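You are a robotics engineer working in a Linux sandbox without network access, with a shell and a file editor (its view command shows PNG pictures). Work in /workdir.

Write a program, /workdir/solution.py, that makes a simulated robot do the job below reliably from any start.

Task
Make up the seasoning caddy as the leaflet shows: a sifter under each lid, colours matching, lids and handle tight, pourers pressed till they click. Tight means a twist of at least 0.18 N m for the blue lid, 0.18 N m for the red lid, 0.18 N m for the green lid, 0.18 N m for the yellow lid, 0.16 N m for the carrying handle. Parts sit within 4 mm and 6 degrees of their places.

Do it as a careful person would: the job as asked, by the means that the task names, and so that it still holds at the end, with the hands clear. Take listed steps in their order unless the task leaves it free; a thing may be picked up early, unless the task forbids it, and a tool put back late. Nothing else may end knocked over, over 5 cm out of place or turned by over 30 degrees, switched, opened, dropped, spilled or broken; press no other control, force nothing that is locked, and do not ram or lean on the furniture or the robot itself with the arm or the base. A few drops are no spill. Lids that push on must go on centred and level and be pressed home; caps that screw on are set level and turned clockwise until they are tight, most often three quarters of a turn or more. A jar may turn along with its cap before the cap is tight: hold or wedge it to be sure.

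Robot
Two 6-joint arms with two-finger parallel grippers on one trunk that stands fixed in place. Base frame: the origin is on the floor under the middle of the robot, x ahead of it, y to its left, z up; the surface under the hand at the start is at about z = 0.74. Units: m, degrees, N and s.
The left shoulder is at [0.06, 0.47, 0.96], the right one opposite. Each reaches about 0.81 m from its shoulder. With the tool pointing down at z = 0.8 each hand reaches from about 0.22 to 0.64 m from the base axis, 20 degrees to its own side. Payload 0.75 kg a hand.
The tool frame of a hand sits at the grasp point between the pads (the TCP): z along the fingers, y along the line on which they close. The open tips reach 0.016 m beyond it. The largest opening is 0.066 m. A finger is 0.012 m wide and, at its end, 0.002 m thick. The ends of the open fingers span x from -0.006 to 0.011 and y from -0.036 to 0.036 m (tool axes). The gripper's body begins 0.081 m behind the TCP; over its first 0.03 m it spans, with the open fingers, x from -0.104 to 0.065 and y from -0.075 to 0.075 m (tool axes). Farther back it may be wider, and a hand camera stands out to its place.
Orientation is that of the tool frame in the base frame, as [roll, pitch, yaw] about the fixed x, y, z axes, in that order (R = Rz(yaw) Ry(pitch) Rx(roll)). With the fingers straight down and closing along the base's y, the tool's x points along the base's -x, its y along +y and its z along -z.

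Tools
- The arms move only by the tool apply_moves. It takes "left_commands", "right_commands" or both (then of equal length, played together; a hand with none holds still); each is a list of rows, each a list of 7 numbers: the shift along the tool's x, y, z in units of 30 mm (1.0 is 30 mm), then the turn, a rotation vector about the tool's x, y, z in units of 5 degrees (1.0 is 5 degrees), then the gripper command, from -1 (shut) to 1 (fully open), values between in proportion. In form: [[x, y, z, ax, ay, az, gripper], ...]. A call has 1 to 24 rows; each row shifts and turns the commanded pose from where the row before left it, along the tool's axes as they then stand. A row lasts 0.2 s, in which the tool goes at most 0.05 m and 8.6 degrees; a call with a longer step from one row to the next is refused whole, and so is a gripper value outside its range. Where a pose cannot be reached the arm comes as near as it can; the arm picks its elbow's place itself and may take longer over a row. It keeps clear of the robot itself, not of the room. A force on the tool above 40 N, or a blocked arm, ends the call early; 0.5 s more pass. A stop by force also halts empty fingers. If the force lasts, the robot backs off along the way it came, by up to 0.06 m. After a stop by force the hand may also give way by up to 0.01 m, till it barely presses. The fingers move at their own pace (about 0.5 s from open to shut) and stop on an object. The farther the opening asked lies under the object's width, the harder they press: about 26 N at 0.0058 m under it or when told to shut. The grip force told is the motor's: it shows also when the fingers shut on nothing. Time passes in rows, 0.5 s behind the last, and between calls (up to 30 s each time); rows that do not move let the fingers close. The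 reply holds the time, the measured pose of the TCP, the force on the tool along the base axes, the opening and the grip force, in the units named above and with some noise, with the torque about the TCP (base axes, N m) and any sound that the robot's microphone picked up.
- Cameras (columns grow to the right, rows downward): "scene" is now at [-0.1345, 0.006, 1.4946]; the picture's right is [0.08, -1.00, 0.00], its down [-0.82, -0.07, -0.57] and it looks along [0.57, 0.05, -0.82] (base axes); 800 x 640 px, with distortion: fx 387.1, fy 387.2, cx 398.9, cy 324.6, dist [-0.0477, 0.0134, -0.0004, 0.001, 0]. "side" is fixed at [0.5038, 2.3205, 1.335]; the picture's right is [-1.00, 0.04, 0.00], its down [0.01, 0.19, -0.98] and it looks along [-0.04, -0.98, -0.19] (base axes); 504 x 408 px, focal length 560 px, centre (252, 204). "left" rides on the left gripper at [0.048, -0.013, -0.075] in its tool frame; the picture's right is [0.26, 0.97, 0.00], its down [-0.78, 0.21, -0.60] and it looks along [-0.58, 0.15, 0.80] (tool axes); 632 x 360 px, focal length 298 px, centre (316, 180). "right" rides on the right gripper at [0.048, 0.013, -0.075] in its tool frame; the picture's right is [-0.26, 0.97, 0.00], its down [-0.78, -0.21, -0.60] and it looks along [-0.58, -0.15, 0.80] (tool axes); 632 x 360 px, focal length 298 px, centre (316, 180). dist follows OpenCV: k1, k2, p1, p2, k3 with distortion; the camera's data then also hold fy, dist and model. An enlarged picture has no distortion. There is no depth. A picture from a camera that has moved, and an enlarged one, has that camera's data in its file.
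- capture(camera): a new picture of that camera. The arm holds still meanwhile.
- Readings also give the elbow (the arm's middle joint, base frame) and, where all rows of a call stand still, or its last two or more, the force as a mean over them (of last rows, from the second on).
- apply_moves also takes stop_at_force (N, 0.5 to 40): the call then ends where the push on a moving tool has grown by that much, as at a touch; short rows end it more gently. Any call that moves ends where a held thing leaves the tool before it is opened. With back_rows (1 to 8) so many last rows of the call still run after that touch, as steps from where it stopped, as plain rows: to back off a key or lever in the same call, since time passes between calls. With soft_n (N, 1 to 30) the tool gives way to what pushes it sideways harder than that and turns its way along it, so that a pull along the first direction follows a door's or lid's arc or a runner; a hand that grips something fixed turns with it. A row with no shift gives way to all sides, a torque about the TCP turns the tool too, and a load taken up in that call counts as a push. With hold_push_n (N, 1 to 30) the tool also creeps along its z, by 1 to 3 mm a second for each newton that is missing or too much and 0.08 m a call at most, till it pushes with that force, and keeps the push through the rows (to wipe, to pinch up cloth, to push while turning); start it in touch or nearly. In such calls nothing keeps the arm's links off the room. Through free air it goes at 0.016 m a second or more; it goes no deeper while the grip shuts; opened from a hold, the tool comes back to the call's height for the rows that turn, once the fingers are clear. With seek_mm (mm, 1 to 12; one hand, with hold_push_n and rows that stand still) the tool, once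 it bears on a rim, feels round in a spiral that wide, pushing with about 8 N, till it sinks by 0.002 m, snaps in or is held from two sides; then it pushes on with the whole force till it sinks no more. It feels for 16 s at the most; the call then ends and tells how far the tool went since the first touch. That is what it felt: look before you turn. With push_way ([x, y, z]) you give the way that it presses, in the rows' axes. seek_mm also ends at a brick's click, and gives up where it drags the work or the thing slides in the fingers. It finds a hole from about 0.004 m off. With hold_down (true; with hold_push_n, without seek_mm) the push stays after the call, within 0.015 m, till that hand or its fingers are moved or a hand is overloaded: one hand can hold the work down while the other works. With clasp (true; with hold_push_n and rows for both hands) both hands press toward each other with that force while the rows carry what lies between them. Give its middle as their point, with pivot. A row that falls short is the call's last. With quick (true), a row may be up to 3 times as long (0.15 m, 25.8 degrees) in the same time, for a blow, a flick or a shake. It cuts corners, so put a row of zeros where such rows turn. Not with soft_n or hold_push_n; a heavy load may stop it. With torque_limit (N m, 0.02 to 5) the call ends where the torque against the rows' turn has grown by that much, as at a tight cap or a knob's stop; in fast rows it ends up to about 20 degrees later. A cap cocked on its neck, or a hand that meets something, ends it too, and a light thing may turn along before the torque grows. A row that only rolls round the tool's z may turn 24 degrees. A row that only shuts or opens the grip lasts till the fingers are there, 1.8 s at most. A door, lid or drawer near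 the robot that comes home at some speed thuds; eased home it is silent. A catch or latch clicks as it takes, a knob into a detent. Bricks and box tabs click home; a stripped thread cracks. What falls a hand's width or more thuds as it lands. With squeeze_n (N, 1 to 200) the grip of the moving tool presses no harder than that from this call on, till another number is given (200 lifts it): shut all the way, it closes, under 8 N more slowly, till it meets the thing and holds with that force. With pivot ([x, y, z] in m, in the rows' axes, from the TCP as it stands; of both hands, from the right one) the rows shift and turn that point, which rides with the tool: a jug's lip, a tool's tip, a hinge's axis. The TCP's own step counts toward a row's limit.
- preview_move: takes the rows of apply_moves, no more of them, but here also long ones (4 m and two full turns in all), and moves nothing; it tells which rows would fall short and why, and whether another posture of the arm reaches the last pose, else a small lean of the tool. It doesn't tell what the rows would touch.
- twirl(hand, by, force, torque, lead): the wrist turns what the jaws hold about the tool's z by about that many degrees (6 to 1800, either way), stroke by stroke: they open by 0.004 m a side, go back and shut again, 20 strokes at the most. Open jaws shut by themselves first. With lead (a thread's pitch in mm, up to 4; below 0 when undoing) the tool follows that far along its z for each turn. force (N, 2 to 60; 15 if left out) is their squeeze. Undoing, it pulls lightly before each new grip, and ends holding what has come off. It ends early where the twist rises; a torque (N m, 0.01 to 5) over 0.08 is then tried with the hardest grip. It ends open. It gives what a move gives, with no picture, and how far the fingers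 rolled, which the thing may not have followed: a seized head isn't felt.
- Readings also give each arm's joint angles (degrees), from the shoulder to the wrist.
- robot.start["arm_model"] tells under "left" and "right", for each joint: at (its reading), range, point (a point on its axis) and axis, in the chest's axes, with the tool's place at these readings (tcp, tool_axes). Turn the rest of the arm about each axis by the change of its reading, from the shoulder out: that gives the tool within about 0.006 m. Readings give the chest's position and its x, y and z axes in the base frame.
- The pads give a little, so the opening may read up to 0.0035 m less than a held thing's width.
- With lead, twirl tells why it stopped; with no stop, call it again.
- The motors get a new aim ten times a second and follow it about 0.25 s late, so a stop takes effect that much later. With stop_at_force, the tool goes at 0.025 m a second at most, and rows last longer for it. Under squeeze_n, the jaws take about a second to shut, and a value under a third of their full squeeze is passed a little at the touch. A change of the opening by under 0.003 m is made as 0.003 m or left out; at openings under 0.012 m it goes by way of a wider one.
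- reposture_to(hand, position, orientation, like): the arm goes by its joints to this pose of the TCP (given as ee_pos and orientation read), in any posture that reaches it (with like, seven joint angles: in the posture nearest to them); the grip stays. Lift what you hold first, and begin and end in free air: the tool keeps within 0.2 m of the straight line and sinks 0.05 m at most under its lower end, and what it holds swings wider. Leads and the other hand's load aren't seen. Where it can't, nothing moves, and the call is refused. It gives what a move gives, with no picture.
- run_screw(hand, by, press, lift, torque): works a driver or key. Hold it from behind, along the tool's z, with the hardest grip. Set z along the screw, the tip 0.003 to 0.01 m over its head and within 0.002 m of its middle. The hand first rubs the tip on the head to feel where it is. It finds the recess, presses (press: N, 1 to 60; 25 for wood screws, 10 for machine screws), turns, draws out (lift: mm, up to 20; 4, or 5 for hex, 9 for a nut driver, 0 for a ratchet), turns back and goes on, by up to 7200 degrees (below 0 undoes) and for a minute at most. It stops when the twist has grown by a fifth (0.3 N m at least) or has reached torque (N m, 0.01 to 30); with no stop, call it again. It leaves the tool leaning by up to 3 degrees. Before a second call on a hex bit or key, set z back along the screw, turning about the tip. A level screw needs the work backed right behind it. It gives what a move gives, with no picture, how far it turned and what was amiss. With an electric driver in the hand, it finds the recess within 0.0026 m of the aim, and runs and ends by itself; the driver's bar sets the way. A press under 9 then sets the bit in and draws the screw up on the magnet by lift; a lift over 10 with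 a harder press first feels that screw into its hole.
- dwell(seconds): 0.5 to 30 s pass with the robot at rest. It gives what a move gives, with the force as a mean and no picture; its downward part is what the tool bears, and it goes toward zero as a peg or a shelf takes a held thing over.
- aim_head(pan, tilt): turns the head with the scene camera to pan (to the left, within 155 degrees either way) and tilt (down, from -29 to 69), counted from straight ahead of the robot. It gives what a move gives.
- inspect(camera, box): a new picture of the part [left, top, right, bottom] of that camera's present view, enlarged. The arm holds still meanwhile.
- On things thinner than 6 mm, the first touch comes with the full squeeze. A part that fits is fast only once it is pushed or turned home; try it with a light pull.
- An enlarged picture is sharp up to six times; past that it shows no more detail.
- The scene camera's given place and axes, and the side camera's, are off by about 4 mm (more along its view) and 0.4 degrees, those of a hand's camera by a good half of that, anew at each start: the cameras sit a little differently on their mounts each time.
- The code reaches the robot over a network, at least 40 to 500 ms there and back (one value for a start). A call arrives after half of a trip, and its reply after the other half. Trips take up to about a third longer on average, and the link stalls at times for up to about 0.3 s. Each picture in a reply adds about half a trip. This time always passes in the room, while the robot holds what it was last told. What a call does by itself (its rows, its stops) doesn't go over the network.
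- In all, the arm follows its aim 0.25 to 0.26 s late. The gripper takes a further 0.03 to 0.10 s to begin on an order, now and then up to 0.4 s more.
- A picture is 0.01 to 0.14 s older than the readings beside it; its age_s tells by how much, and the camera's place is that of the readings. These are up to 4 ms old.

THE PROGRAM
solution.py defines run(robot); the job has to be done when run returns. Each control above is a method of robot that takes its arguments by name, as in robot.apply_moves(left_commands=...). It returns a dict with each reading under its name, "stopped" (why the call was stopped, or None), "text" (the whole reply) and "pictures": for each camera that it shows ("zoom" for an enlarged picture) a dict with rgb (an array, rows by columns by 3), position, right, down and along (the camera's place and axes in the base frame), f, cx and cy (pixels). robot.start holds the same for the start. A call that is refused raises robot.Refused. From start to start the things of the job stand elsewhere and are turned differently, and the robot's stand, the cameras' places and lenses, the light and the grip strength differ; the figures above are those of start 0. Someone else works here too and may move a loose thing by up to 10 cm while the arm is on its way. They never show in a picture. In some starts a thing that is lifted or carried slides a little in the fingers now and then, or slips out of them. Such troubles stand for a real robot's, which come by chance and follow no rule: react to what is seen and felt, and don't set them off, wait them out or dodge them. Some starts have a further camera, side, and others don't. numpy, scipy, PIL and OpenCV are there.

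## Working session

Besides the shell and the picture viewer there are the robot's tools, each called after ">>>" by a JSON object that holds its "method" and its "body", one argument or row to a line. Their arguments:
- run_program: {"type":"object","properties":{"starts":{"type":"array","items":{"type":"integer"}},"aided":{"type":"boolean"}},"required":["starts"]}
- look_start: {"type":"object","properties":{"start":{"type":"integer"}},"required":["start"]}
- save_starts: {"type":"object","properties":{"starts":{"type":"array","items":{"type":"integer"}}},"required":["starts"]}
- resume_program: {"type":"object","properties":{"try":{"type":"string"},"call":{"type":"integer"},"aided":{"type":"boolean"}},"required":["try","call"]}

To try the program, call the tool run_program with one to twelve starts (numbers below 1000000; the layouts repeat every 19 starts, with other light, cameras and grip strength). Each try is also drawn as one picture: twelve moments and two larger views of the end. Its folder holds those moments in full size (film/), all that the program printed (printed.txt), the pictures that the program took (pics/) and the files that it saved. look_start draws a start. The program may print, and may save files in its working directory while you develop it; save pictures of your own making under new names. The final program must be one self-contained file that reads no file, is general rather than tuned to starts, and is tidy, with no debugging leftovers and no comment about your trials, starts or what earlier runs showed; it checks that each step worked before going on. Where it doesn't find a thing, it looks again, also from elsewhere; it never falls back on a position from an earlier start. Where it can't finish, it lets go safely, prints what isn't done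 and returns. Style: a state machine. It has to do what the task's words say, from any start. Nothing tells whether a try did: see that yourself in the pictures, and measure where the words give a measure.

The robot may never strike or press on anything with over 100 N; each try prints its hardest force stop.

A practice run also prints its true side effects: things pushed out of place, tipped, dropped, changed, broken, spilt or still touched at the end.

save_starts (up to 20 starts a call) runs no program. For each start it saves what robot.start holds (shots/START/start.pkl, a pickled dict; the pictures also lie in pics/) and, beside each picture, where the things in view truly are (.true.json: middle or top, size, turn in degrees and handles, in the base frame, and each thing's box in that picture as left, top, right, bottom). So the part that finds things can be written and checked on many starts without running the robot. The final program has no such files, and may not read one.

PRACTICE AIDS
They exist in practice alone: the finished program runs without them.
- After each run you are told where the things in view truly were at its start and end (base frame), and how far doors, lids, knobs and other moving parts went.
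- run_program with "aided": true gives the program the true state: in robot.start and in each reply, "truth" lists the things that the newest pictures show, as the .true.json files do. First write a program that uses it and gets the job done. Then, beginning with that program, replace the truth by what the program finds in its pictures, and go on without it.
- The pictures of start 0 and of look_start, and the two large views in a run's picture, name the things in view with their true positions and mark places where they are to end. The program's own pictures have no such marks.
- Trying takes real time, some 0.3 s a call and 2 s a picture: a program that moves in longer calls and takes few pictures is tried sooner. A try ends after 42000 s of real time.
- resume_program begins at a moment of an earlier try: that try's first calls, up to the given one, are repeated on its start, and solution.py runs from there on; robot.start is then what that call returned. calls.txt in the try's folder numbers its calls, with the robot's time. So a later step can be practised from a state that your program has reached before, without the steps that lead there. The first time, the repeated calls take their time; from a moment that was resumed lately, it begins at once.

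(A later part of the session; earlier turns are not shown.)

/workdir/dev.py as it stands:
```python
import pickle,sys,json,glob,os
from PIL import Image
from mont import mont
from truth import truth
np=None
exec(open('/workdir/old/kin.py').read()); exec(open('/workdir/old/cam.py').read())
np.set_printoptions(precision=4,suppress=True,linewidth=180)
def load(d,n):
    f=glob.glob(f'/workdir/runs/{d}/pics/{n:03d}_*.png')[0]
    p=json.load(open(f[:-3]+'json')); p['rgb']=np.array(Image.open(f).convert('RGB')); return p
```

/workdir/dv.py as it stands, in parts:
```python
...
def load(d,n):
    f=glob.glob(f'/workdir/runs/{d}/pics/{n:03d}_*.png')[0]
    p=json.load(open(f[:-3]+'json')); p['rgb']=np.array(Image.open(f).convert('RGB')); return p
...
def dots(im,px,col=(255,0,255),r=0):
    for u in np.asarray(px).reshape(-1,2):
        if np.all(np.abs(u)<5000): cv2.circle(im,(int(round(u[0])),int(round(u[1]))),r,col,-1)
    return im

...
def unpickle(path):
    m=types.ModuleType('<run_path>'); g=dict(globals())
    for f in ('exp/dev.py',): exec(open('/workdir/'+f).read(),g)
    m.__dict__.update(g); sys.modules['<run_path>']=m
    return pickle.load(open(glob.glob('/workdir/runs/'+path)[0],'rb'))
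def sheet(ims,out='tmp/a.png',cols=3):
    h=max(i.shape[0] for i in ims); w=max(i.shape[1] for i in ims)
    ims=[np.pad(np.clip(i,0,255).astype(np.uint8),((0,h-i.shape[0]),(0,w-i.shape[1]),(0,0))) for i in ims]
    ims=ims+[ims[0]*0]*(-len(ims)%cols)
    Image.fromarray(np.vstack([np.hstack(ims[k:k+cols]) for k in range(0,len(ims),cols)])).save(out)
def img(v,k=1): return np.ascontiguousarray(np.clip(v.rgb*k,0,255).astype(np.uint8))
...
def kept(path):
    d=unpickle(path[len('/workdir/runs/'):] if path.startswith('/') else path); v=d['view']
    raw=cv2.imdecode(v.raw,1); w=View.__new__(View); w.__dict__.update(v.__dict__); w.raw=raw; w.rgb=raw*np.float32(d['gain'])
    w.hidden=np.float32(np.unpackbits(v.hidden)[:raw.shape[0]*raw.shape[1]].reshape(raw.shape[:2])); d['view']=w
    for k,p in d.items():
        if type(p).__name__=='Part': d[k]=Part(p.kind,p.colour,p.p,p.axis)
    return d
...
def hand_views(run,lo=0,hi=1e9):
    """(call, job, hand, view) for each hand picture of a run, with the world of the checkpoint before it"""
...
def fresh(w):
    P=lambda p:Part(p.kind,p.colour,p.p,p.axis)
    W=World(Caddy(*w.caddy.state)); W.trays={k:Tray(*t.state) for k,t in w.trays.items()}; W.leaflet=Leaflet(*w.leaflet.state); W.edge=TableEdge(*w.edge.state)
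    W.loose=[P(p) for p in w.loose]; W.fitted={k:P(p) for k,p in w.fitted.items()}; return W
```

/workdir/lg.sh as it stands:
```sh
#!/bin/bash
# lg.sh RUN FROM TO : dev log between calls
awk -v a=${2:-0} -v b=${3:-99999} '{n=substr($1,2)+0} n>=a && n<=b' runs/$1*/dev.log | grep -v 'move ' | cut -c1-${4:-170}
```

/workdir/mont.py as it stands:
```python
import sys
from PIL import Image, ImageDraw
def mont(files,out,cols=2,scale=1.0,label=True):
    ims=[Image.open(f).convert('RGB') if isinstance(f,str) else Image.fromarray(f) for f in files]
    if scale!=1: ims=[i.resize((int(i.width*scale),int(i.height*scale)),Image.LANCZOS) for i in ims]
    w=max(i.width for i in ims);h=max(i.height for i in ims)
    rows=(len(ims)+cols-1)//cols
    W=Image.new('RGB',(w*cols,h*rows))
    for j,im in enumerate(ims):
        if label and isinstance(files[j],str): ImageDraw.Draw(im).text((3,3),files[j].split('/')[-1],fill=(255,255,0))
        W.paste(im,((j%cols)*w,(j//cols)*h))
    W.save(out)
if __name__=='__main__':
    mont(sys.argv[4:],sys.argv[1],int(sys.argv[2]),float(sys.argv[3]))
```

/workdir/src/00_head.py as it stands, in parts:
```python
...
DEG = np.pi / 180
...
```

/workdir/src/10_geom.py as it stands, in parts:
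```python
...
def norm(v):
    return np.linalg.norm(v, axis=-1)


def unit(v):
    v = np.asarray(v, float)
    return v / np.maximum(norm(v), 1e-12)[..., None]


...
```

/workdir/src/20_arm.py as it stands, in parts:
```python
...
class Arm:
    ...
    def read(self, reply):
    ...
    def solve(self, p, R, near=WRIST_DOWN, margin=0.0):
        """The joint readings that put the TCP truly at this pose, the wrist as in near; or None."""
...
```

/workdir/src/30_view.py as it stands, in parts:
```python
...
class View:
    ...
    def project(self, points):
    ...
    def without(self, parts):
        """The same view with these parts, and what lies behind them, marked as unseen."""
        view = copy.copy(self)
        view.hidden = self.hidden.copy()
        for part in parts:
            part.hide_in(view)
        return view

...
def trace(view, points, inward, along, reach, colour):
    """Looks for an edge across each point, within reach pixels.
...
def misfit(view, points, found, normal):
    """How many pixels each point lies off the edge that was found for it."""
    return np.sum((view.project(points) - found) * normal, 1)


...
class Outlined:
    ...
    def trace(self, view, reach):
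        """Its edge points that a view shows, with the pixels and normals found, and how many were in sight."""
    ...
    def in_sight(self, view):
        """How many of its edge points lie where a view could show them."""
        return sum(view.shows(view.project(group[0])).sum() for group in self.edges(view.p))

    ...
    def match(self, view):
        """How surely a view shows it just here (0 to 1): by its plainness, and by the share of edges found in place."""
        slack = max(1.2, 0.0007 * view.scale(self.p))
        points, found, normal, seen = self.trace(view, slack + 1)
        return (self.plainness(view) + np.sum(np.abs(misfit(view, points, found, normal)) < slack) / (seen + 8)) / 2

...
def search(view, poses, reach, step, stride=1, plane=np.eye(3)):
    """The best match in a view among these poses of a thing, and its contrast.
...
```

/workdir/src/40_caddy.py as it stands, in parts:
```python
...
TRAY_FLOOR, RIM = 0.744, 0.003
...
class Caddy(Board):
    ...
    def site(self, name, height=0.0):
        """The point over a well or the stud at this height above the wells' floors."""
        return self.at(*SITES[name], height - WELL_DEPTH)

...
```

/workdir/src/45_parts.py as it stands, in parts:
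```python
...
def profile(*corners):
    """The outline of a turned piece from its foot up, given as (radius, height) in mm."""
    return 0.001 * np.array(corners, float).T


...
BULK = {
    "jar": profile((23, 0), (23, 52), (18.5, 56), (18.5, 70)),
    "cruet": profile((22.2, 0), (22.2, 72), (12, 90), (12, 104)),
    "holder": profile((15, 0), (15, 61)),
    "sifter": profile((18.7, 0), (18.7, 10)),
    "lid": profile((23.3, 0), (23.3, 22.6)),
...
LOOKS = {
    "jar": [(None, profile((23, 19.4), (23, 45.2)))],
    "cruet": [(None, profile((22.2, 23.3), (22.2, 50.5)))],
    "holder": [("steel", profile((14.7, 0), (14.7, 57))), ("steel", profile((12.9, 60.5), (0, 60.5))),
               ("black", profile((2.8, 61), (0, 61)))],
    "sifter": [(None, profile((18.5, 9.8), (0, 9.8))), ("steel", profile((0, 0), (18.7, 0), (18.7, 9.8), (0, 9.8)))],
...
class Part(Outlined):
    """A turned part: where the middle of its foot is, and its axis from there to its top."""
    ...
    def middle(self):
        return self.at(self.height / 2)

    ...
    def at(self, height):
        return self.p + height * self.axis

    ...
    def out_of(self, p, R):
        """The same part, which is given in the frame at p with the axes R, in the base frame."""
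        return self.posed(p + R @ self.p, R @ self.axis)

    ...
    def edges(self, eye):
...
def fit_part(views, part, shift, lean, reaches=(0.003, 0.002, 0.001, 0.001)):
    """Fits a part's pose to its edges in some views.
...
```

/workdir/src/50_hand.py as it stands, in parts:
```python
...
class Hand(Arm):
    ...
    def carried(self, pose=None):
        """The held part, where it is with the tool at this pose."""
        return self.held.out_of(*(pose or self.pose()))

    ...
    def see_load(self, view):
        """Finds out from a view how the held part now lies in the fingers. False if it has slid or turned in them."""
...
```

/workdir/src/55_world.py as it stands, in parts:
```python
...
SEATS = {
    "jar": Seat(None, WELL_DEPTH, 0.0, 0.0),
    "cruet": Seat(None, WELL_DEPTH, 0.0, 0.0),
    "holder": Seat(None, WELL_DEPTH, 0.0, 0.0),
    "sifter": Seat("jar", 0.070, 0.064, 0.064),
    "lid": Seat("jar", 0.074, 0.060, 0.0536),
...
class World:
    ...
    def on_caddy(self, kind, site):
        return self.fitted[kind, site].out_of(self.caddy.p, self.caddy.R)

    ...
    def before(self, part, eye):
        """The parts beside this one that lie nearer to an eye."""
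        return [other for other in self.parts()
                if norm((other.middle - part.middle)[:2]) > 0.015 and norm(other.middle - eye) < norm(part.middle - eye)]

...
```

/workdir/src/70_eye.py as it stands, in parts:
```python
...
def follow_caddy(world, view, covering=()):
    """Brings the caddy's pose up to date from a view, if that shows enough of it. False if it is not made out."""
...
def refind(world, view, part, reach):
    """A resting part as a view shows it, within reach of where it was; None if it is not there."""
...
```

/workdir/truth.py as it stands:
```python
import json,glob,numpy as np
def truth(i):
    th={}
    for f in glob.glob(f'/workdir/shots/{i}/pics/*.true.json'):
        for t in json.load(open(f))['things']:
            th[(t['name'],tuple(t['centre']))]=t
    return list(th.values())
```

```bash
cd /workdir && cat > t39.py <<'E'
from dv import *
import re
ims=[]
for run in sys.argv[1].split(','):
    d=glob.glob(f'/workdir/runs/{run}*')[0]; L=open(d+'/dev.log').read().split('\n')
    cks=sorted(int(f.split('_')[-1][:-4]) for f in glob.glob(d+'/ck_*.pkl'))
    for f in sorted(glob.glob(d+'/k_*_load.pkl')):
        n=int(f.split('_')[-2]); k=kept(f)
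        if SEATS[k['held'].kind].base is None: continue
        job=unpickle(f'{run}*/ck_{max(c for c in cks if c<n)}.pkl'); w=fresh(job.world); site=job.steps[0][1]
        v=k['view']; load=k['held'].out_of(*k['pose']); c0=w.caddy
        ok=follow_caddy(w,v,[load]); base=w.on_caddy(SEATS[load.kind].base,site)
        vv=v.without([load,*w.before(base,v.p)]+([w.on_caddy('sifter',site)] if load.kind=='lid' else []))
        fit,share=fit_part([vv],base,np.diag([.0015,.0015,.0007]),np.zeros((3,3)),(0.003,0.002,0.001,0.001))
        seat=[l for l in L if 'seated' in l and int(l[1:].split()[0])>n]
        s=re.search(r'\[([^\]]*)\] \[',seat[0].split('seated')[1]).group(1) if seat else ''
        print(run[-2:],n,load,'ang %.0f'%(k['grasp'].angle/DEG),'caddy',ok,np.round((w.caddy.site(site)-c0.site(site))[:2]*1e3,1),'in sight',fit.in_sight(vv),'share %.2f match %.2f'%(share,fit.match(vv)),'shift',np.round((fit.p-base.p)*1e3,1),'seated',s)
        im=img(vv)*(1-.5*vv.hidden[...,None]); im=np.ascontiguousarray(im.astype(np.uint8)); dots(im,fit.trace(vv,2)[1],(255,0,255),1); ims.append(im[:200,170:470])
sheet(ims[1::2][:30],cols=5)
E
python3 t39.py 045_start61,045_start50,045_start52
```

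```text
61 178 sifter ang 0 caddy True [-0.3  0.1] in sight 6 share 0.08 match 0.17 shift [ 0.1 -0.   0. ] seated  1.48 -2.04  0.19
61 180 sifter ang 0 caddy True [-0.1  0.2] in sight 6 share 0.08 match 0.21 shift [ 1.  -1.4  0. ] seated  1.48 -2.04  0.19
61 206 sifter ang 10 caddy True [0.2 0.3] in sight 17 share 0.48 match 0.49 shift [ 1.6 -0.7  0. ] seated  2.27 -0.36 -0.05
61 208 sifter ang 10 caddy True [0.7 0.6] in sight 17 share 0.48 match 0.50 shift [ 1.4 -0.8  0. ] seated  2.27 -0.36 -0.05
61 232 sifter ang 10 caddy True [-0.2 -0.2] in sight 24 share 0.52 match 0.46 shift [ 0.8 -0.2  0.2] seated -0.36 -0.13  0.39
61 234 sifter ang 10 caddy True [-0.5 -0.1] in sight 24 share 0.52 match 0.45 shift [ 0.8 -0.2  0.2] seated -0.36 -0.13  0.39
61 255 sifter ang 20 caddy True [0.2 0.3] in sight 16 share 0.32 match 0.40 shift [ 0.9 -0.4  0.2] seated  0.9   0.21 -0.03
61 257 sifter ang 20 caddy True [0.5 0.4] in sight 10 share 0.16 match 0.26 shift [ 0.6 -0.9  0.1] seated  0.9   0.21 -0.03
61 259 sifter ang 20 caddy True [0.2 0.4] in sight 13 share 0.28 match 0.35 shift [ 0.9 -0.7  0.2] seated  0.9   0.21 -0.03
61 283 blue lid ang 0 caddy True [-0.1  0.3] in sight 6 share 0.04 match 0.12 shift [-0.2  0.  -0. ] seated 
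61 285 blue lid ang 0 caddy True [-0.1  0.3] in sight 6 share 0.04 match 0.12 shift [-0.1  0.  -0. ] seated 
61 291 blue lid ang 0 caddy True [0.2 0.4] in sight 6 share 0.00 match 0.00 shift [0. 0. 0.] seated 
61 298 blue lid ang 0 caddy True [0. 0.] in sight 21 share 0.52 match 0.56 shift [ 1.  -1.6  0.1] seated 
61 306 blue lid ang 0 caddy True [0. 0.] in sight 6 share 0.12 match 0.25 shift [ 0.9 -2.1 -0.1] seated 
50 189 sifter ang 10 caddy True [-0.7  0.6] in sight 27 share 0.76 match 0.61 shift [ 0.7 -1.2  0. ] seated -0.56 -1.2  -0.19
50 191 sifter ang 10 caddy True [-0.1  0.2] in sight 34 share 0.85 match 0.74 shift [ 0.4 -0.9 -0. ] seated -0.56 -1.2  -0.19
50 215 sifter ang 10 caddy True [-0.2  0.3] in sight 22 share 0.64 match 0.60 shift [ 0.4 -0.3 -0. ] seated  0.18 -0.92 -0.  
50 217 sifter ang 10 caddy True [-0.2  0. ] in sight 30 share 0.77 match 0.72 shift [ 0.4 -0.2 -0.2] seated  0.18 -0.92 -0.  
50 241 sifter ang 20 caddy True [-0.5 -0.7] in sight 25 share 0.72 match 0.51 shift [ 0.9 -0.1  0.1] seated -0.64 -1.23 -0.15
50 243 sifter ang 20 caddy True [0.  0.3] in sight 30 share 0.76 match 0.58 shift [ 0.3 -1.  -0.1] seated -0.64 -1.23 -0.15
50 268 sifter ang 40 caddy True [0. 0.] in sight 1 share 0.04 match 0.19 shift [ 0.2 -0.7 -0. ] seated  0.32 -0.73 -0.68
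50 270 sifter ang 40 caddy True [-0.   0.5] in sight 14 share 0.48 match 0.49 shift [ 0.7 -1.   0.5] seated  0.32 -0.73 -0.68
50 291 blue lid ang 10 caddy True [-0.2 -1.4] in sight 21 share 0.56 match 0.53 shift [0.1 0.1 0.1] seated -0.21 -0.87  1.03
50 293 blue lid ang 10 caddy True [-0.6  0.5] in sight 30 share 0.80 match 0.64 shift [ 0.5 -1.7 -0.1] seated -0.21 -0.87  1.03
50 398 red lid ang 20 caddy True [-0.5  0.2] in sight 17 share 0.40 match 0.43 shift [ 0.4 -1.1  0.2] seated  0.65 -0.15  0.87
50 400 red lid ang 20 caddy True [-0.7  0.4] in sight 25 share 0.80 match 0.60 shift [ 0.5 -1.1  0.3] seated  0.65 -0.15  0.87
50 518 green lid ang 30 caddy True [-0.9  0.3] in sight 0 share 0.00 match 0.12 shift [0. 0. 0.] seated -0.07  0.16  0.4 
50 520 green lid ang 30 caddy True [-0.7  0.2] in sight 7 share 0.12 match 0.22 shift [ 0.8 -1.2  0.1] seated -0.07  0.16  0.4 
50 526 green lid ang 30 caddy True [-0.8  0.4] in sight 5 share 0.12 match 0.26 shift [ 0.7 -0.8  0.1] seated -0.07  0.16  0.4 
50 647 yellow lid ang 40 caddy True [0. 0.] in sight 0 share 0.00 match 0.12 shift [0. 0. 0.] seated 0.73 0.83 0.01
50 649 yellow lid ang 40 caddy True [0. 0.] in sight 1 share 0.04 match 0.19 shift [ 0.2 -0.7 -0. ] seated 0.73 0.83 0.01
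50 848 black pourer ang 45 caddy True [ 1.  -0.2] in sight 0 share 0.00 match 0.12 shift [0. 0. 0.] seated  0.21  3.17 -1.55
50 850 black pourer ang 45 caddy True [ 0.8 -0.3] in sight 0 share 0.00 match 0.12 shift [0. 0. 0.] seated  0.21  3.17 -1.55
50 895 orange pourer ang 45 caddy True [0. 0.] in sight 0 share 0.00 match 0.12 shift [0. 0. 0.] seated  0.48 -0.1  -0.61
50 897 orange pourer ang 45 caddy True [0. 0.] in sight 0 share 0.00 match 0.12 shift [0. 0. 0.] seated  0.48 -0.1  -0.61
52 243 sifter ang 10 caddy True [-0.1 -1.3] in sight 17 share 0.52 match 0.54 shift [0.6 0.6 0.2] seated  0.87  0.31 -0.03
52 245 sifter ang 10 caddy True [-0.1 -1.6] in sight 20 share 0.68 match 0.60 shift [0.6 0.7 0.3] seated  0.87  0.31 -0.03
52 268 sifter ang 10 caddy True [ 0.2 -0.2] in sight 17 share 0.48 match 0.49 shift [1.1 0.3 0.1] seated  0.61  0.72 -0.35
52 270 sifter ang 10 caddy True [ 0.3 -0.3] in sight 17 share 0.48 match 0.50 shift [1.1 0.3 0.2] seated  0.61  0.72 -0.35
52 293 sifter ang 20 caddy True [ 0.9 -0.1] in sight 3 share 0.08 match 0.16 shift [ 0.4 -0.   0. ] seated  0.33  0.28 -0.05
52 295 sifter ang 20 caddy True [ 0.3 -0.4] in sight 13 share 0.28 match 0.35 shift [1.3 0.4 0.2] seated  0.33  0.28 -0.05
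52 321 sifter ang 30 caddy True [0.4 0.2] in sight 2 share 0.00 match 0.13 shift [0. 0. 0.] seated -0.3   0.61 -0.08
52 323 sifter ang 30 caddy True [0.5 0.1] in sight 5 share 0.04 match 0.17 shift [0.3 0.8 0.1] seated -0.3   0.61 -0.08
52 347 blue lid ang 10 caddy True [0. 0.] in sight 5 share 0.12 match 0.28 shift [ 0.2 -0.9 -0. ] seated -0.23 -0.07  0.54
52 349 blue lid ang 10 caddy True [0. 0.] in sight 15 share 0.40 match 0.48 shift [ 0.8 -0.3  0.1] seated -0.23 -0.07  0.54
52 453 red lid ang 10 caddy True [ 0.1 -0.4] in sight 6 share 0.12 match 0.33 shift [-0.4  0.1  0. ] seated 0.31 1.05 1.21
52 455 red lid ang 10 caddy True [-0.2 -0.2] in sight 18 share 0.40 match 0.47 shift [1.2 0.3 0.2] seated 0.31 1.05 1.21
52 559 green lid ang 20 caddy True [0. 0.] in sight 2 share 0.00 match 0.12 shift [0. 0. 0.] seated 0.29 1.03 0.9 
52 561 green lid ang 20 caddy True [0. 0.] in sight 8 share 0.12 match 0.23 shift [ 0.8 -0.1  0.1] seated 0.29 1.03 0.9 
52 701 yellow lid ang 30 caddy True [0. 0.] in sight 0 share 0.00 match 0.12 shift [0. 0. 0.] seated  0.85 -0.59  0.91
52 703 yellow lid ang 30 caddy True [0. 0.] in sight 2 share 0.04 match 0.18 shift [-0.2  0.6 -0. ] seated  0.85 -0.59  0.91
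52 961 black pourer ang 45 caddy True [0. 0.] in sight 0 share 0.00 match 0.12 shift [0. 0. 0.] seated -0.2  2.  -1.6
52 963 black pourer ang 45 caddy True [ 1.2 -0.2] in sight 0 share 0.00 match 0.12 shift [0. 0. 0.] seated -0.2  2.  -1.6
52 1002 orange pourer ang 75 caddy True [0. 0.] in sight 0 share 0.00 match 0.12 shift [0. 0. 0.] seated -1.14 -0.28 -1.39
52 1004 orange pourer ang 75 caddy True [0. 0.] in sight 0 share 0.00 match 0.12 shift [0. 0. 0.] seated -1.14 -0.28 -1.39
```

View /workdir/tmp/a.png

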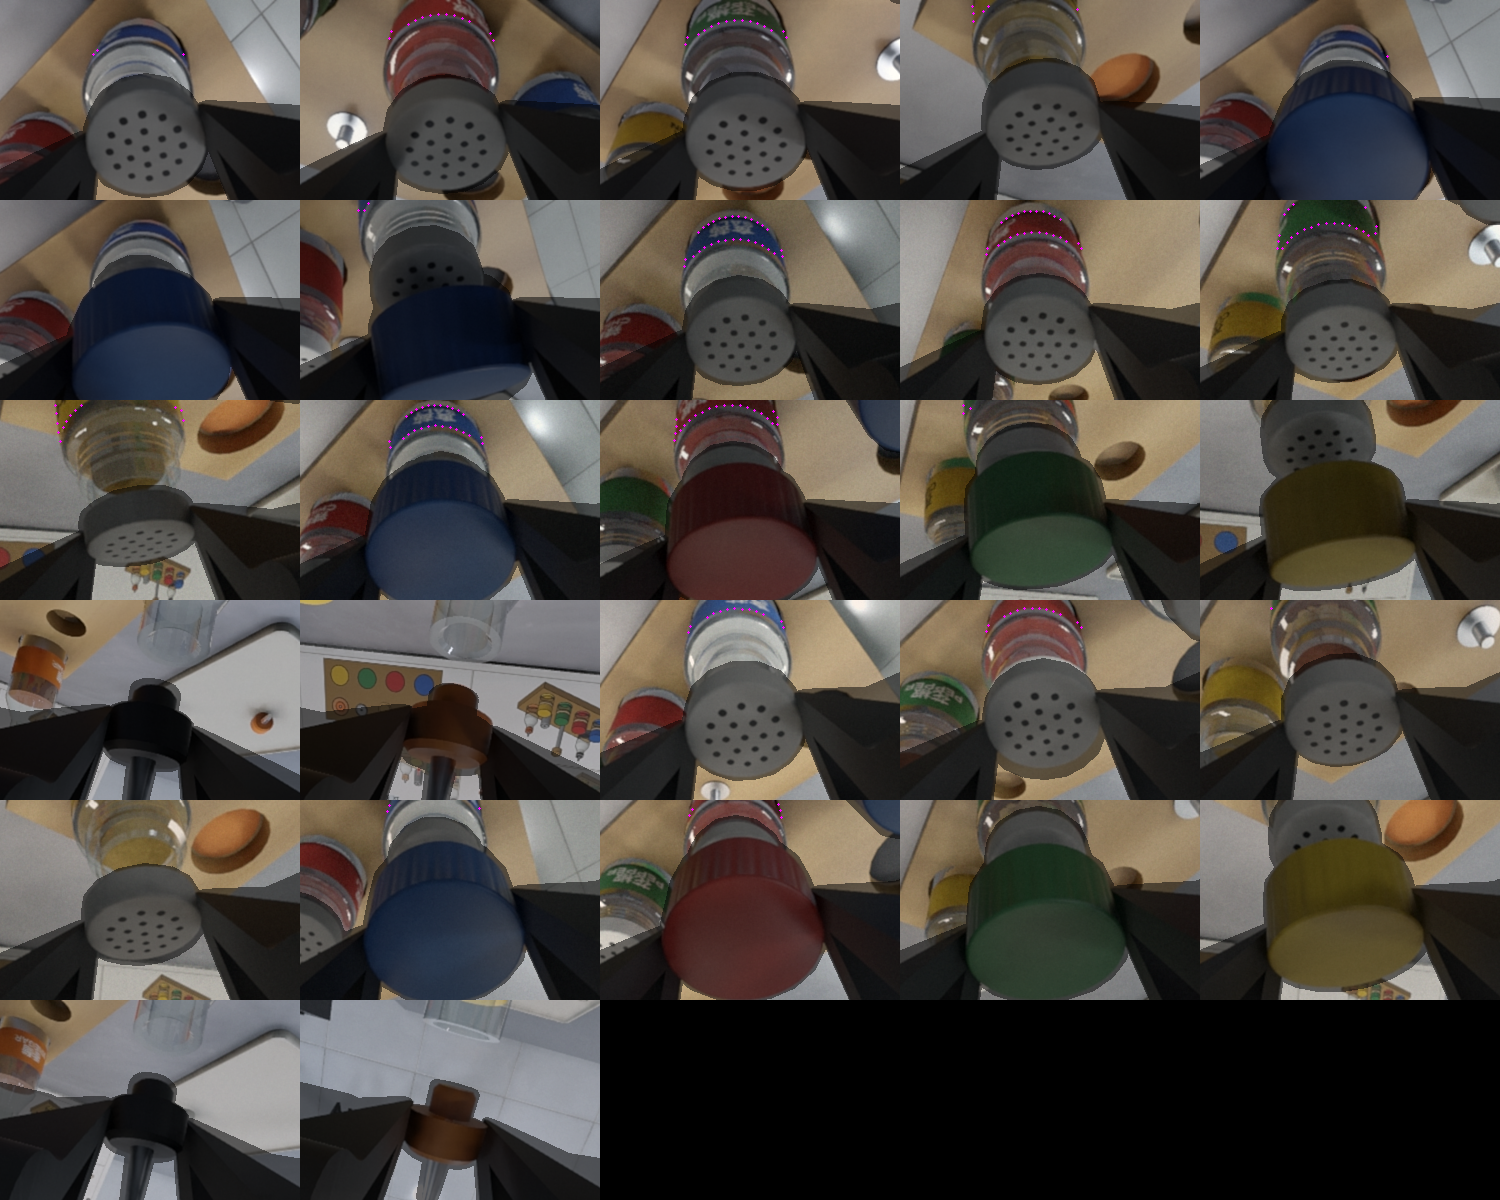

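```bash
cd /workdir && cat > t40.py <<'E'
from dv import *
ims=[]
BULK['neck']=profile((12,0),(12,14)); 
LOOKS['neck']=[("steel",profile((12,0),(12,14),(0,14))),("steel",profile((12,14),(0,14))),("steel",profile((8,14),(0,14)))]
for run in sys.argv[1].split(','):
    d=glob.glob(f'/workdir/runs/{run}*')[0]
    cks=sorted(int(f.split('_')[-1][:-4]) for f in glob.glob(d+'/ck_*.pkl'))
    for f in sorted(glob.glob(d+'/k_*_load.pkl')):
        n=int(f.split('_')[-2]); k=kept(f)
        if k['held'].kind!='pourer': continue
        job=unpickle(f'{run}*/ck_{max(c for c in cks if c<n)}.pkl'); w=fresh(job.world); site=job.steps[0][1]
        v=k['view']; load=k['held'].out_of(*k['pose']); c0=w.caddy
        ok=follow_caddy(w,v,[load]); base=w.on_caddy('cruet',site); neck=Part('neck','steel',base.at(.09))
        vv=v.without([load]); fit,share=fit_part([vv],neck,np.diag([.002,.002,.001]),np.zeros((3,3)),(0.003,0.002,0.001,0.001))
        print(run[-2:],n,load,'ang %.0f'%(k['grasp'].angle/DEG),'in sight',fit.in_sight(vv),'share %.2f match %.2f'%(share,fit.match(vv)),'shift',np.round((fit.p-neck.p)*1e3,1))
        c=v.project(neck.at(.014)); s=4; M=np.array([[s,0,190-s*c[0]],[0,s,150-s*c[1]]]); im=cv2.warpAffine(img(v,1.3),M,(380,300),flags=cv2.INTER_CUBIC)
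        for g in neck.edges(v.p): dots(im,v.project(g[0])*s+M[:,2],(0,255,255),1)
        for g in fit.edges(v.p): dots(im,v.project(g[0])*s+M[:,2],(255,0,255),1)
        ims.append(im)
sheet(ims[:16],cols=4)
E
python3 t40.py 045_start66,045_start50,045_start52,044_start39
```

```text
66 854 black pourer ang 45 in sight 84 share 0.60 match 0.69 shift [-0.4 -0.4 -0.1]
66 856 black pourer ang 45 in sight 81 share 0.52 match 0.67 shift [ 1.  -0.4 -1.4]
66 896 orange pourer ang 55 in sight 80 share 0.70 match 0.63 shift [-0.5  0.1  0.5]
66 898 orange pourer ang 55 in sight 86 share 0.69 match 0.65 shift [-0.1  0.9  0.8]
50 848 black pourer ang 45 in sight 84 share 0.61 match 0.56 shift [-1.6  1.1  1.3]
50 850 black pourer ang 45 in sight 79 share 0.45 match 0.59 shift [-0.7  2.   0.6]
50 895 orange pourer ang 45 in sight 81 share 0.54 match 0.66 shift [-0.   0.2 -0.4]
50 897 orange pourer ang 45 in sight 79 share 0.63 match 0.63 shift [ 0.4  0.  -0.4]
52 961 black pourer ang 45 in sight 80 share 0.51 match 0.51 shift [-0.9  0.2  0.1]
52 963 black pourer ang 45 in sight 81 share 0.44 match 0.52 shift [-2.3  0.4  0.3]
52 1002 orange pourer ang 75 in sight 23 share 0.60 match 0.56 shift [-0.5 -0.5 -0.9]
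52 1004 orange pourer ang 75 in sight 36 share 0.86 match 0.70 shift [-0.5 -0.5 -0.4]
39 812 black pourer ang 45 in sight 83 share 0.61 match 0.73 shift [ 0.5 -0.7 -0.3]
39 814 black pourer ang 45 in sight 78 share 0.62 match 0.63 shift [ 0.9 -0.9 -0.9]
39 850 orange pourer ang 45 in sight 84 share 0.74 match 0.72 shift [-0.8  0.7 -0.6]
39 852 orange pourer ang 45 in sight 70 share 0.67 match 0.68 shift [-0.8  0.6 -0.4]
```

View /workdir/tmp/a.png

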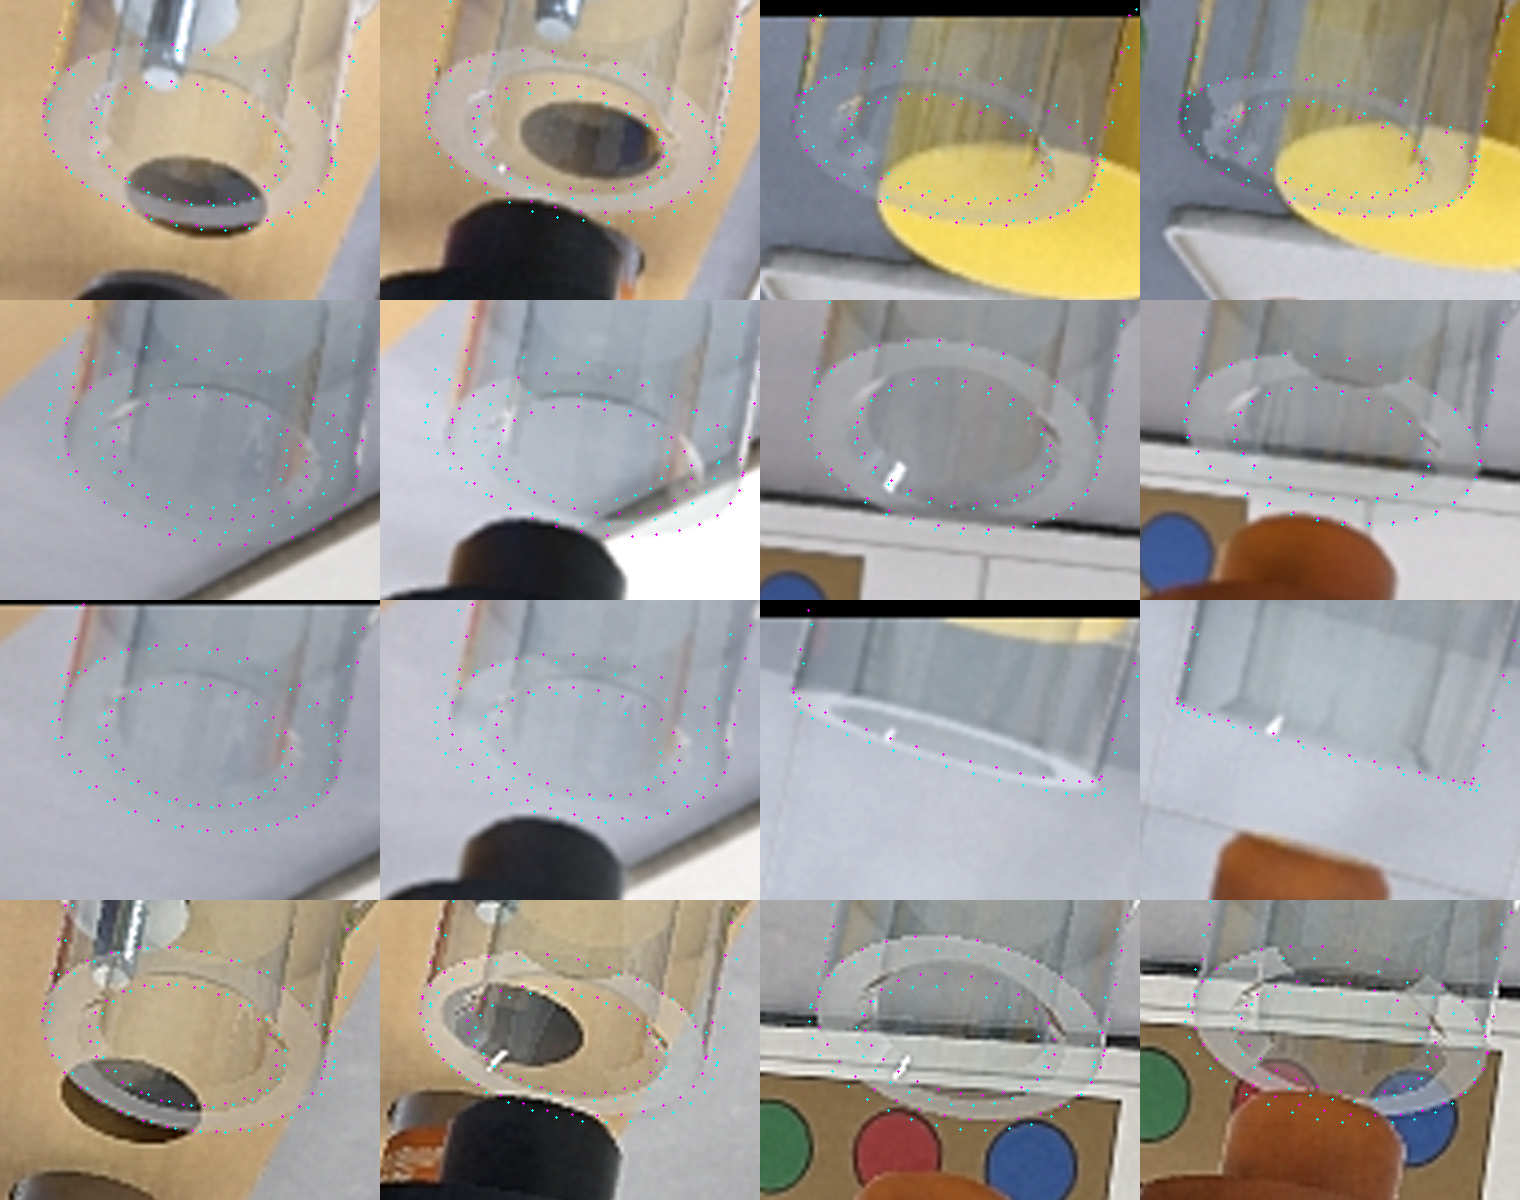

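```bash
cd /workdir && ./lg.sh 045_start52 0 240 170 | grep -v checkpoint | cut -c1-150 | head -50; ./lg.sh 045_start52 700 900 170 | cut -c1-150
```

```text
[10 8s]   caddy scene True [-0.01  0.02  0.  ] [488.22  70.1  269.09]
[50 119s]   caddy scene True [-0. -0.  0.] [488.22  70.1  269.09]
[69 165s]   caddy scene True [ 2.16 -5.43 -6.34] [430.37  74.67 347.75]
[85 205s]   caddy scene True [-0.4   0.12 -2.14] [429.98  74.78 350.61]
[87 220s]   refind blue jar [-0.28  0.3  -0.04] turn 0 plain 0.91 TRUE-est [-3.8 -3.   0. ] tilt 0/0
[94 232s]   load blue jar shift [0.52 0.04 0.28] axis [ 0.47  0.08 -0.17] clar 0.86 w 44.7 ang 20 TRUE-est [-1.3 -3.6 -1.4] tilt 0/0 True
[96 234s]   load blue jar shift [-0.02 -0.02 -0.08] axis [ 0.04  0.01 -0.01] clar 0.86 w 44.7 ang 20 TRUE-est [-1.2 -4.3 -1.5] tilt 1/0 True
[102 242s]   seated blue jar l20 [0.22 0.16 0.8 ] [-0.81 -0.15] plain 0.88 TRUE-est [-1.5 -4.5 -1.8] tilt 1/1
[107 251s]   caddy scene True [ 0.31  0.05 -0.04] [429.84  74.45 350.64]
[109 266s]   refind red jar [-0.28 -0.04 -0.01] turn 0 plain 0.91 TRUE-est [-4.6 -3.3 -0. ] tilt 0/0
[118 282s]   load red jar shift [-0.45  0.23 -1.1 ] axis [ 0.24 -0.21 -0.09] clar 0.85 w 44.5 ang 20 TRUE-est [-1.7 -3.7 -0.6] tilt 1/1 True
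[118 282s]   caddy hand True [2.28 0.57 0.2 ] [432.12  75.02 350.84]
[120 284s]   load red jar shift [-0.04  0.03 -0.35] axis [ 0.14 -0.11 -0.05] clar 0.85 w 44.5 ang 20 TRUE-est [-0.9 -3.7 -1.6] tilt 1/1 True
[128 292s]   load red jar shift [ 0.23  0.46 -0.48] axis [-0.34 -0.67  0.13] clar 0.85 w 44.5 ang 20 TRUE-est [-1.3 -3.3 -1.3] tilt 1/1 True
[137 302s]   load red jar shift [ 0.02  0.07 -0.07] axis [-0.01 -0.12  0.01] clar 0.84 w 44.5 ang 20 TRUE-est [-1.1 -3.3 -1.6] tilt 0/0 True
[143 311s]   seated red jar l20 [-0.42 -0.53  0.48] [-1.04 -0.67] plain 0.90 TRUE-est [-1.3 -4.2 -1.5] tilt 1/1
[148 321s]   caddy scene True [-1.2  -0.29  0.24] [430.02  74.35 350.64]
[150 334s]   refind green jar [-0.19 -0.08  0.04] turn 0 plain 0.80 TRUE-est [-3.9 -3.1 -0.1] tilt 0/0
[157 345s]   load green jar shift [1.09 0.42 0.97] axis [-1.12 -0.11  0.42] clar 0.70 w 44.5 ang 20 TRUE-est [-2.3 -2.4  0.8] tilt 0/1 True
[157 345s]   caddy hand True [ 1.45 -0.16  0.63] [431.47  74.19 351.27]
[159 347s]   load green jar shift [-0.29 -0.07 -0.71] axis [ 0.56 -0.   -0.21] clar 0.68 w 44.5 ang 20 TRUE-est [-1.5 -3.5  0.4] tilt 1/1 True
[166 355s]   load green jar shift [-0.06 -0.06 -0.69] axis [ 0.27 -0.02 -0.1 ] clar 0.69 w 44.5 ang 20 TRUE-est [-1.3 -3.4  0.1] tilt 1/1 True
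[172 362s]   load green jar shift [-0.08 -0.03 -0.41] axis [ 0.2  -0.04 -0.08] clar 0.70 w 44.5 ang 20 TRUE-est [-1.9 -3.5 -1.3] tilt 1/1 True
[178 369s]   load green jar shift [ 0.02  0.02 -0.41] axis [ 0.04 -0.13 -0.01] clar 0.67 w 44.5 ang 20 TRUE-est [-1.7 -2.9 -1.4] tilt 0/0 True
[184 378s]   seated green jar l20 [-0.79 -1.12  0.58] [-0.45 -0.8 ] plain 0.68 TRUE-est [-1.2 -3.6 -0.6] tilt 1/1
[189 388s]   caddy scene True [-0.74 -0.43  0.09] [430.3   74.17 350.62]
[191 402s]   refind yellow jar [-0.03  0.29  0.13] turn 0 plain 0.89 TRUE-est [-4.6 -2.8 -0.2] tilt 0/0
[200 417s]   load yellow jar shift [ 0.63  0.26 -0.78] axis [-0.14 -0.22  0.08] clar 0.83 w 44.7 ang 30 TRUE-est [-1.1 -2.7 -0.5] tilt 0/0 True
[202 419s]   load yellow jar shift [-0.04  0.   -0.2 ] axis [ 0.11 -0.03 -0.06] clar 0.83 w 44.7 ang 30 TRUE-est [-0.7 -3.2 -0.8] tilt 1/1 True
[208 426s]   load yellow jar shift [ 1.33 -0.19 -1.71] axis [-1.9   0.2   1.15] clar 0.82 w 44.7 ang 30 TRUE-est [-0.6 -2.7 -2. ] tilt 3/2 True
[216 434s]   load yellow jar shift [ 0.04 -0.02  0.49] axis [-0.15  0.04  0.1 ] clar 0.83 w 44.7 ang 30 TRUE-est [-0.5 -2.7 -1.1] tilt 0/0 True
[221 441s]     ease Fz 7.3 twists []
[226 447s]   caddy hand True [ 3.85 -1.92 -0.19] [434.15  72.26 350.43]
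[226 447s]   seated yellow jar l30 [-1.89  1.19 -0.22] [ 0.57 -0.25] plain 0.73 TRUE-est [-1.8 -2.9  0.2] tilt 0/1
[231 457s]   caddy scene True [-0.47 -0.1  -0.19] [433.68  72.15 350.25]
[234 472s]   refind sifter [ 1.14 -0.38 -0.05] turn 0 plain 0.94 TRUE-est [-0.5 -1.7  0.1] tilt 0/0
[701 1461s]   load yellow lid shift [ 0.34 -0.29  0.22] axis [-0.07  0.58  0.05] clar 0.74 w 45.2 ang 30 TRUE-est [-1.6 -2.3  0.2] tilt 0/0 True
[703 1462s]   load yellow lid shift [ 0.02  0.04 -0.04] axis [-0.15 -0.17  0.09] clar 0.76 w 45.2 ang 30 TRUE-est [-1.2 -1.7  0.5] tilt 1/1 True
[709 1472s]   seated yellow lid r30 [ 0.85 -0.59  0.91] [-1.11 -0.38] plain 0.81 TRUE-est [-0.8 -1.9 -0.2] tilt 0/1
[709 1472s] checkpoint screw yellow lid
[715 1491s]   seated yellow lid l30 [ 0.74 -0.15  0.45] [-1.47  0.36] plain 0.81 TRUE-est [-0.7 -2.9  0.3] tilt 0/2
[715 1491s]   turn left tilt 30 x11 open 63 to go 6.8 9.0
[726 1509s]     ease Fz 16.4 twists []
[733 1521s]     ease Fz 15.3 twists []
[739 1532s]     ease Fz 16.7 twists []
[749 1548s]     ease Fz 16.0 twists []
[757 1561s]     ease Fz 14.9 twists []
[764 1574s]     ease Fz 15.3 twists []
[772 1588s]     ease Fz 17.0 twists []
[778 1599s]     ease Fz 16.2 twists []
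[787 1614s]     ease Fz 17.1 twists []
[793 1625s]     ease Fz 15.0 twists []
[801 1639s]     ease Fz 16.0 twists []
[808 1651s]     ease Fz 16.1 twists []
[814 1662s]   seated yellow lid l30 [-1.49 -0.86 -5.45] [-1.36  0.21] plain 0.80 TRUE-est [-0.4 -3.   0.2] tilt 0/1
[814 1662s] checkpoint tighten yellow lid
[814 1662s] TROUBLE tighten yellow lid the hands cannot both reach it
[814 1662s] checkpoint recover yellow lid
[815 1664s]     ease Fz 3.3 twists []
[824 1679s]   caddy scene True [ 0.   -0.19 -0.05] [435.51  72.45 350.16]
[827 1694s]   seated yellow lid l30 [-1.2  -0.6  -5.62] [-0.93  0.92] plain 0.82 TRUE-est [-0.7 -3.2  0.3] tilt 0/1
[827 1694s] checkpoint screw yellow lid
[829 1698s]   seated yellow lid l30 [-1.24 -0.82 -5.77] [-1.51  0.2 ] plain 0.79 TRUE-est [-0.5 -3.2  0.5] tilt 0/2
[829 1698s]   turn left tilt 30 x8 open 63 to go 0.6 9.0
[838 1712s]     ease Fz 16.8 twists []
[844 1723s]     ease Fz 14.2 twists []
[850 1733s]     ease Fz 16.5 twists []
[855 1742s]   seated yellow lid l30 [ 0.68 -1.21 -5.5 ] [-1.36  0.36] plain 0.80 TRUE-est [-0.6 -2.8  0.2] tilt 0/1
[855 1742s] checkpoint tighten yellow lid
[861 1762s]   seated yellow lid r64 [ 1.12 -0.83 -6.63] [0.26 1.18] plain 0.86 TRUE-est [-1.9 -4.4  1.3] tilt 0/1
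[869 1779s]   seated yellow lid l40 [ 0.3  -1.22 -5.1 ] [-0.62  1.28] plain 0.82 TRUE-est [-0.9 -4.  -0.2] tilt 0/1
[869 1779s]   turn left tilt 40 x5 open 54 to go 1.3 4.0
[879 1794s]     ease Fz 7.1 twists [0.19 1.16]
[886 1803s]     ease Fz 7.6 twists [0.84]
[897 1823s]   seated yellow lid r64 [ 1.18 -1.13 -5.26] [-0.04 -0.56] plain 0.73 TRUE-est [-1.9 -1.7 -0. ] tilt 0/1
```

```bash
cd /workdir && cat > t41.py <<'E'
from dv import *
import re
# z bias of held / seated jars and cruets against label radius
data=[]
for run in '045_start61,045_start50,045_start52,045_start66'.split(','):
    d=glob.glob(f'/workdir/runs/{run}*')[0]; L=open(d+'/dev.log').read().split('\n')
    logs={int(l[1:].split()[0]):l for l in L if ('  load' in l or 'seated' in l or 'refind' in l) and ('jar' in l or 'cruet' in l) and 'TRUE' in l}
    for n,w,H,v in hand_views(run):
        if n not in logs: continue
        l=logs[n]; kind='jar' if 'jar' in l else 'cruet'; col=l.split(kind)[0].split()[-1]
        dz=float(re.search(r'TRUE-est \[([^\]]*)\]',l).group(1).split()[2])*1e-3
        if '  load' in l:
            k=kept(glob.glob(d+'/k_%04d_load.pkl'%n)[0]); H.held=k['held']; H.width=k['width']; H.grasp=k['grasp']; v=k['view']; H.q=H.solve(*k['pose'],H.q); H.see_load(v); p=H.carried(); data.append(('load',v,p,p.middle[2]+dz))
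        elif 'seated' in l:
            follow_caddy(w,v); p=w.seat(Part(kind,col),col,0); data.append(('seated',v.without(w.before(p,v.p)),p,p.middle[2]))
        else:
            p=[q for q in w.loose if (q.kind,q.colour)==(kind,col)][0]; p=refind(w,v,p,.009); data.append(('refind',v.without(w.before(p,v.p)),p,TRAY_FLOOR+p.height/2))
for kind,r0,h0,h1 in (('jar',23,19.4,45.2),('cruet',22.2,23.3,50.5)):
  for r,a,b in [(r0+dr,h0,h1) for dr in (-.2,0,.2,.4)]+[(r0+.2,h0+.6,h1),(r0+.2,h0-.6,h1)]:
    LOOKS[kind]=[(None,profile((r,a),(r,b)))]; out={}
    for tag,v,p,z in data:
        if p.kind!=kind: continue
        f=p
        for _ in range(2): f,_s=fit_part([v],f,np.eye(3)*.004,np.diag([1,1,0])*DEG*.3,(0.002,0.001,0.001))
        t=f.trace(v,2); out.setdefault(tag,[]).append(((f.middle[2]-z)*1e3,np.abs(misfit(v,*t[:3])).mean(),norm(f.mark-v.p)*1e3,np.arccos(unit(v.p-f.mark)[2])/DEG))
    print(kind,'%.1f %.1f %.1f'%(r,a,b),' | '.join('%s n%d dz %.2f sd %.2f res %.3f d %.0f a %.0f'%(k,len(x),np.median(np.array(x)[:,0]),np.array(x)[:,0].std(),*np.mean(x,0)[1:]) for k,x in out.items()))
E
time python3 t41.py
```

```text
jar 22.8 19.4 45.2 refind n16 dz 1.66 sd 1.35 res 0.220 d 160 a 41 | load n40 dz 1.70 sd 0.68 res 0.211 d 101 a 46 | seated n16 dz 1.84 sd 0.72 res 0.257 d 162 a 41
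jar 23.0 19.4 45.2 refind n16 dz 0.97 sd 1.28 res 0.197 d 161 a 42 | load n40 dz 1.30 sd 0.61 res 0.186 d 101 a 46 | seated n16 dz 1.31 sd 0.60 res 0.235 d 163 a 41
jar 23.2 19.4 45.2 refind n16 dz 0.31 sd 1.27 res 0.187 d 162 a 42 | load n40 dz 0.81 sd 0.56 res 0.187 d 102 a 46 | seated n16 dz 0.68 sd 0.52 res 0.218 d 164 a 41
jar 23.4 19.4 45.2 refind n16 dz -0.29 sd 1.20 res 0.183 d 163 a 42 | load n40 dz 0.36 sd 0.52 res 0.216 d 103 a 46 | seated n16 dz -0.05 sd 0.52 res 0.226 d 164 a 41
jar 23.2 20.0 45.2 refind n16 dz 0.99 sd 1.18 res 0.233 d 161 a 42 | load n40 dz 1.00 sd 0.53 res 0.299 d 101 a 46 | seated n16 dz 1.07 sd 0.69 res 0.268 d 162 a 41
jar 23.2 18.8 45.2 refind n16 dz -0.30 sd 1.36 res 0.237 d 163 a 41 | load n40 dz 0.62 sd 0.73 res 0.234 d 103 a 46 | seated n16 dz 0.05 sd 0.76 res 0.270 d 165 a 41
cruet 22.0 23.3 50.5 refind n6 dz -3.96 sd 1.55 res 0.381 d 195 a 37 | load n12 dz -0.07 sd 0.90 res 0.375 d 111 a 39 | seated n6 dz -3.07 sd 1.21 res 0.411 d 195 a 36
cruet 22.2 23.3 50.5 refind n6 dz -4.59 sd 1.47 res 0.347 d 196 a 37 | load n12 dz -0.46 sd 0.74 res 0.308 d 111 a 40 | seated n6 dz -3.58 sd 1.36 res 0.368 d 196 a 36
cruet 22.4 23.3 50.5 refind n6 dz -5.01 sd 1.39 res 0.312 d 197 a 37 | load n12 dz -0.79 sd 0.66 res 0.270 d 112 a 40 | seated n6 dz -4.16 sd 1.22 res 0.327 d 197 a 36
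cruet 22.6 23.3 50.5 refind n6 dz -5.66 sd 1.31 res 0.284 d 198 a 37 | load n12 dz -1.32 sd 0.65 res 0.241 d 113 a 40 | seated n6 dz -4.82 sd 1.24 res 0.306 d 198 a 36
cruet 22.4 23.9 50.5 refind n6 dz -3.90 sd 1.22 res 0.246 d 195 a 37 | load n12 dz -0.71 sd 0.62 res 0.234 d 111 a 40 | seated n6 dz -3.02 sd 1.17 res 0.259 d 195 a 36
cruet 22.4 22.7 50.5 refind n6 dz -6.28 sd 1.52 res 0.392 d 198 a 37 | load n12 dz -1.34 sd 0.98 res 0.401 d 113 a 39 | seated n6 dz -5.08 sd 1.26 res 0.419 d 198 a 36
real	0m26.253s
user	0m24.510s
sys	0m1.445s
```

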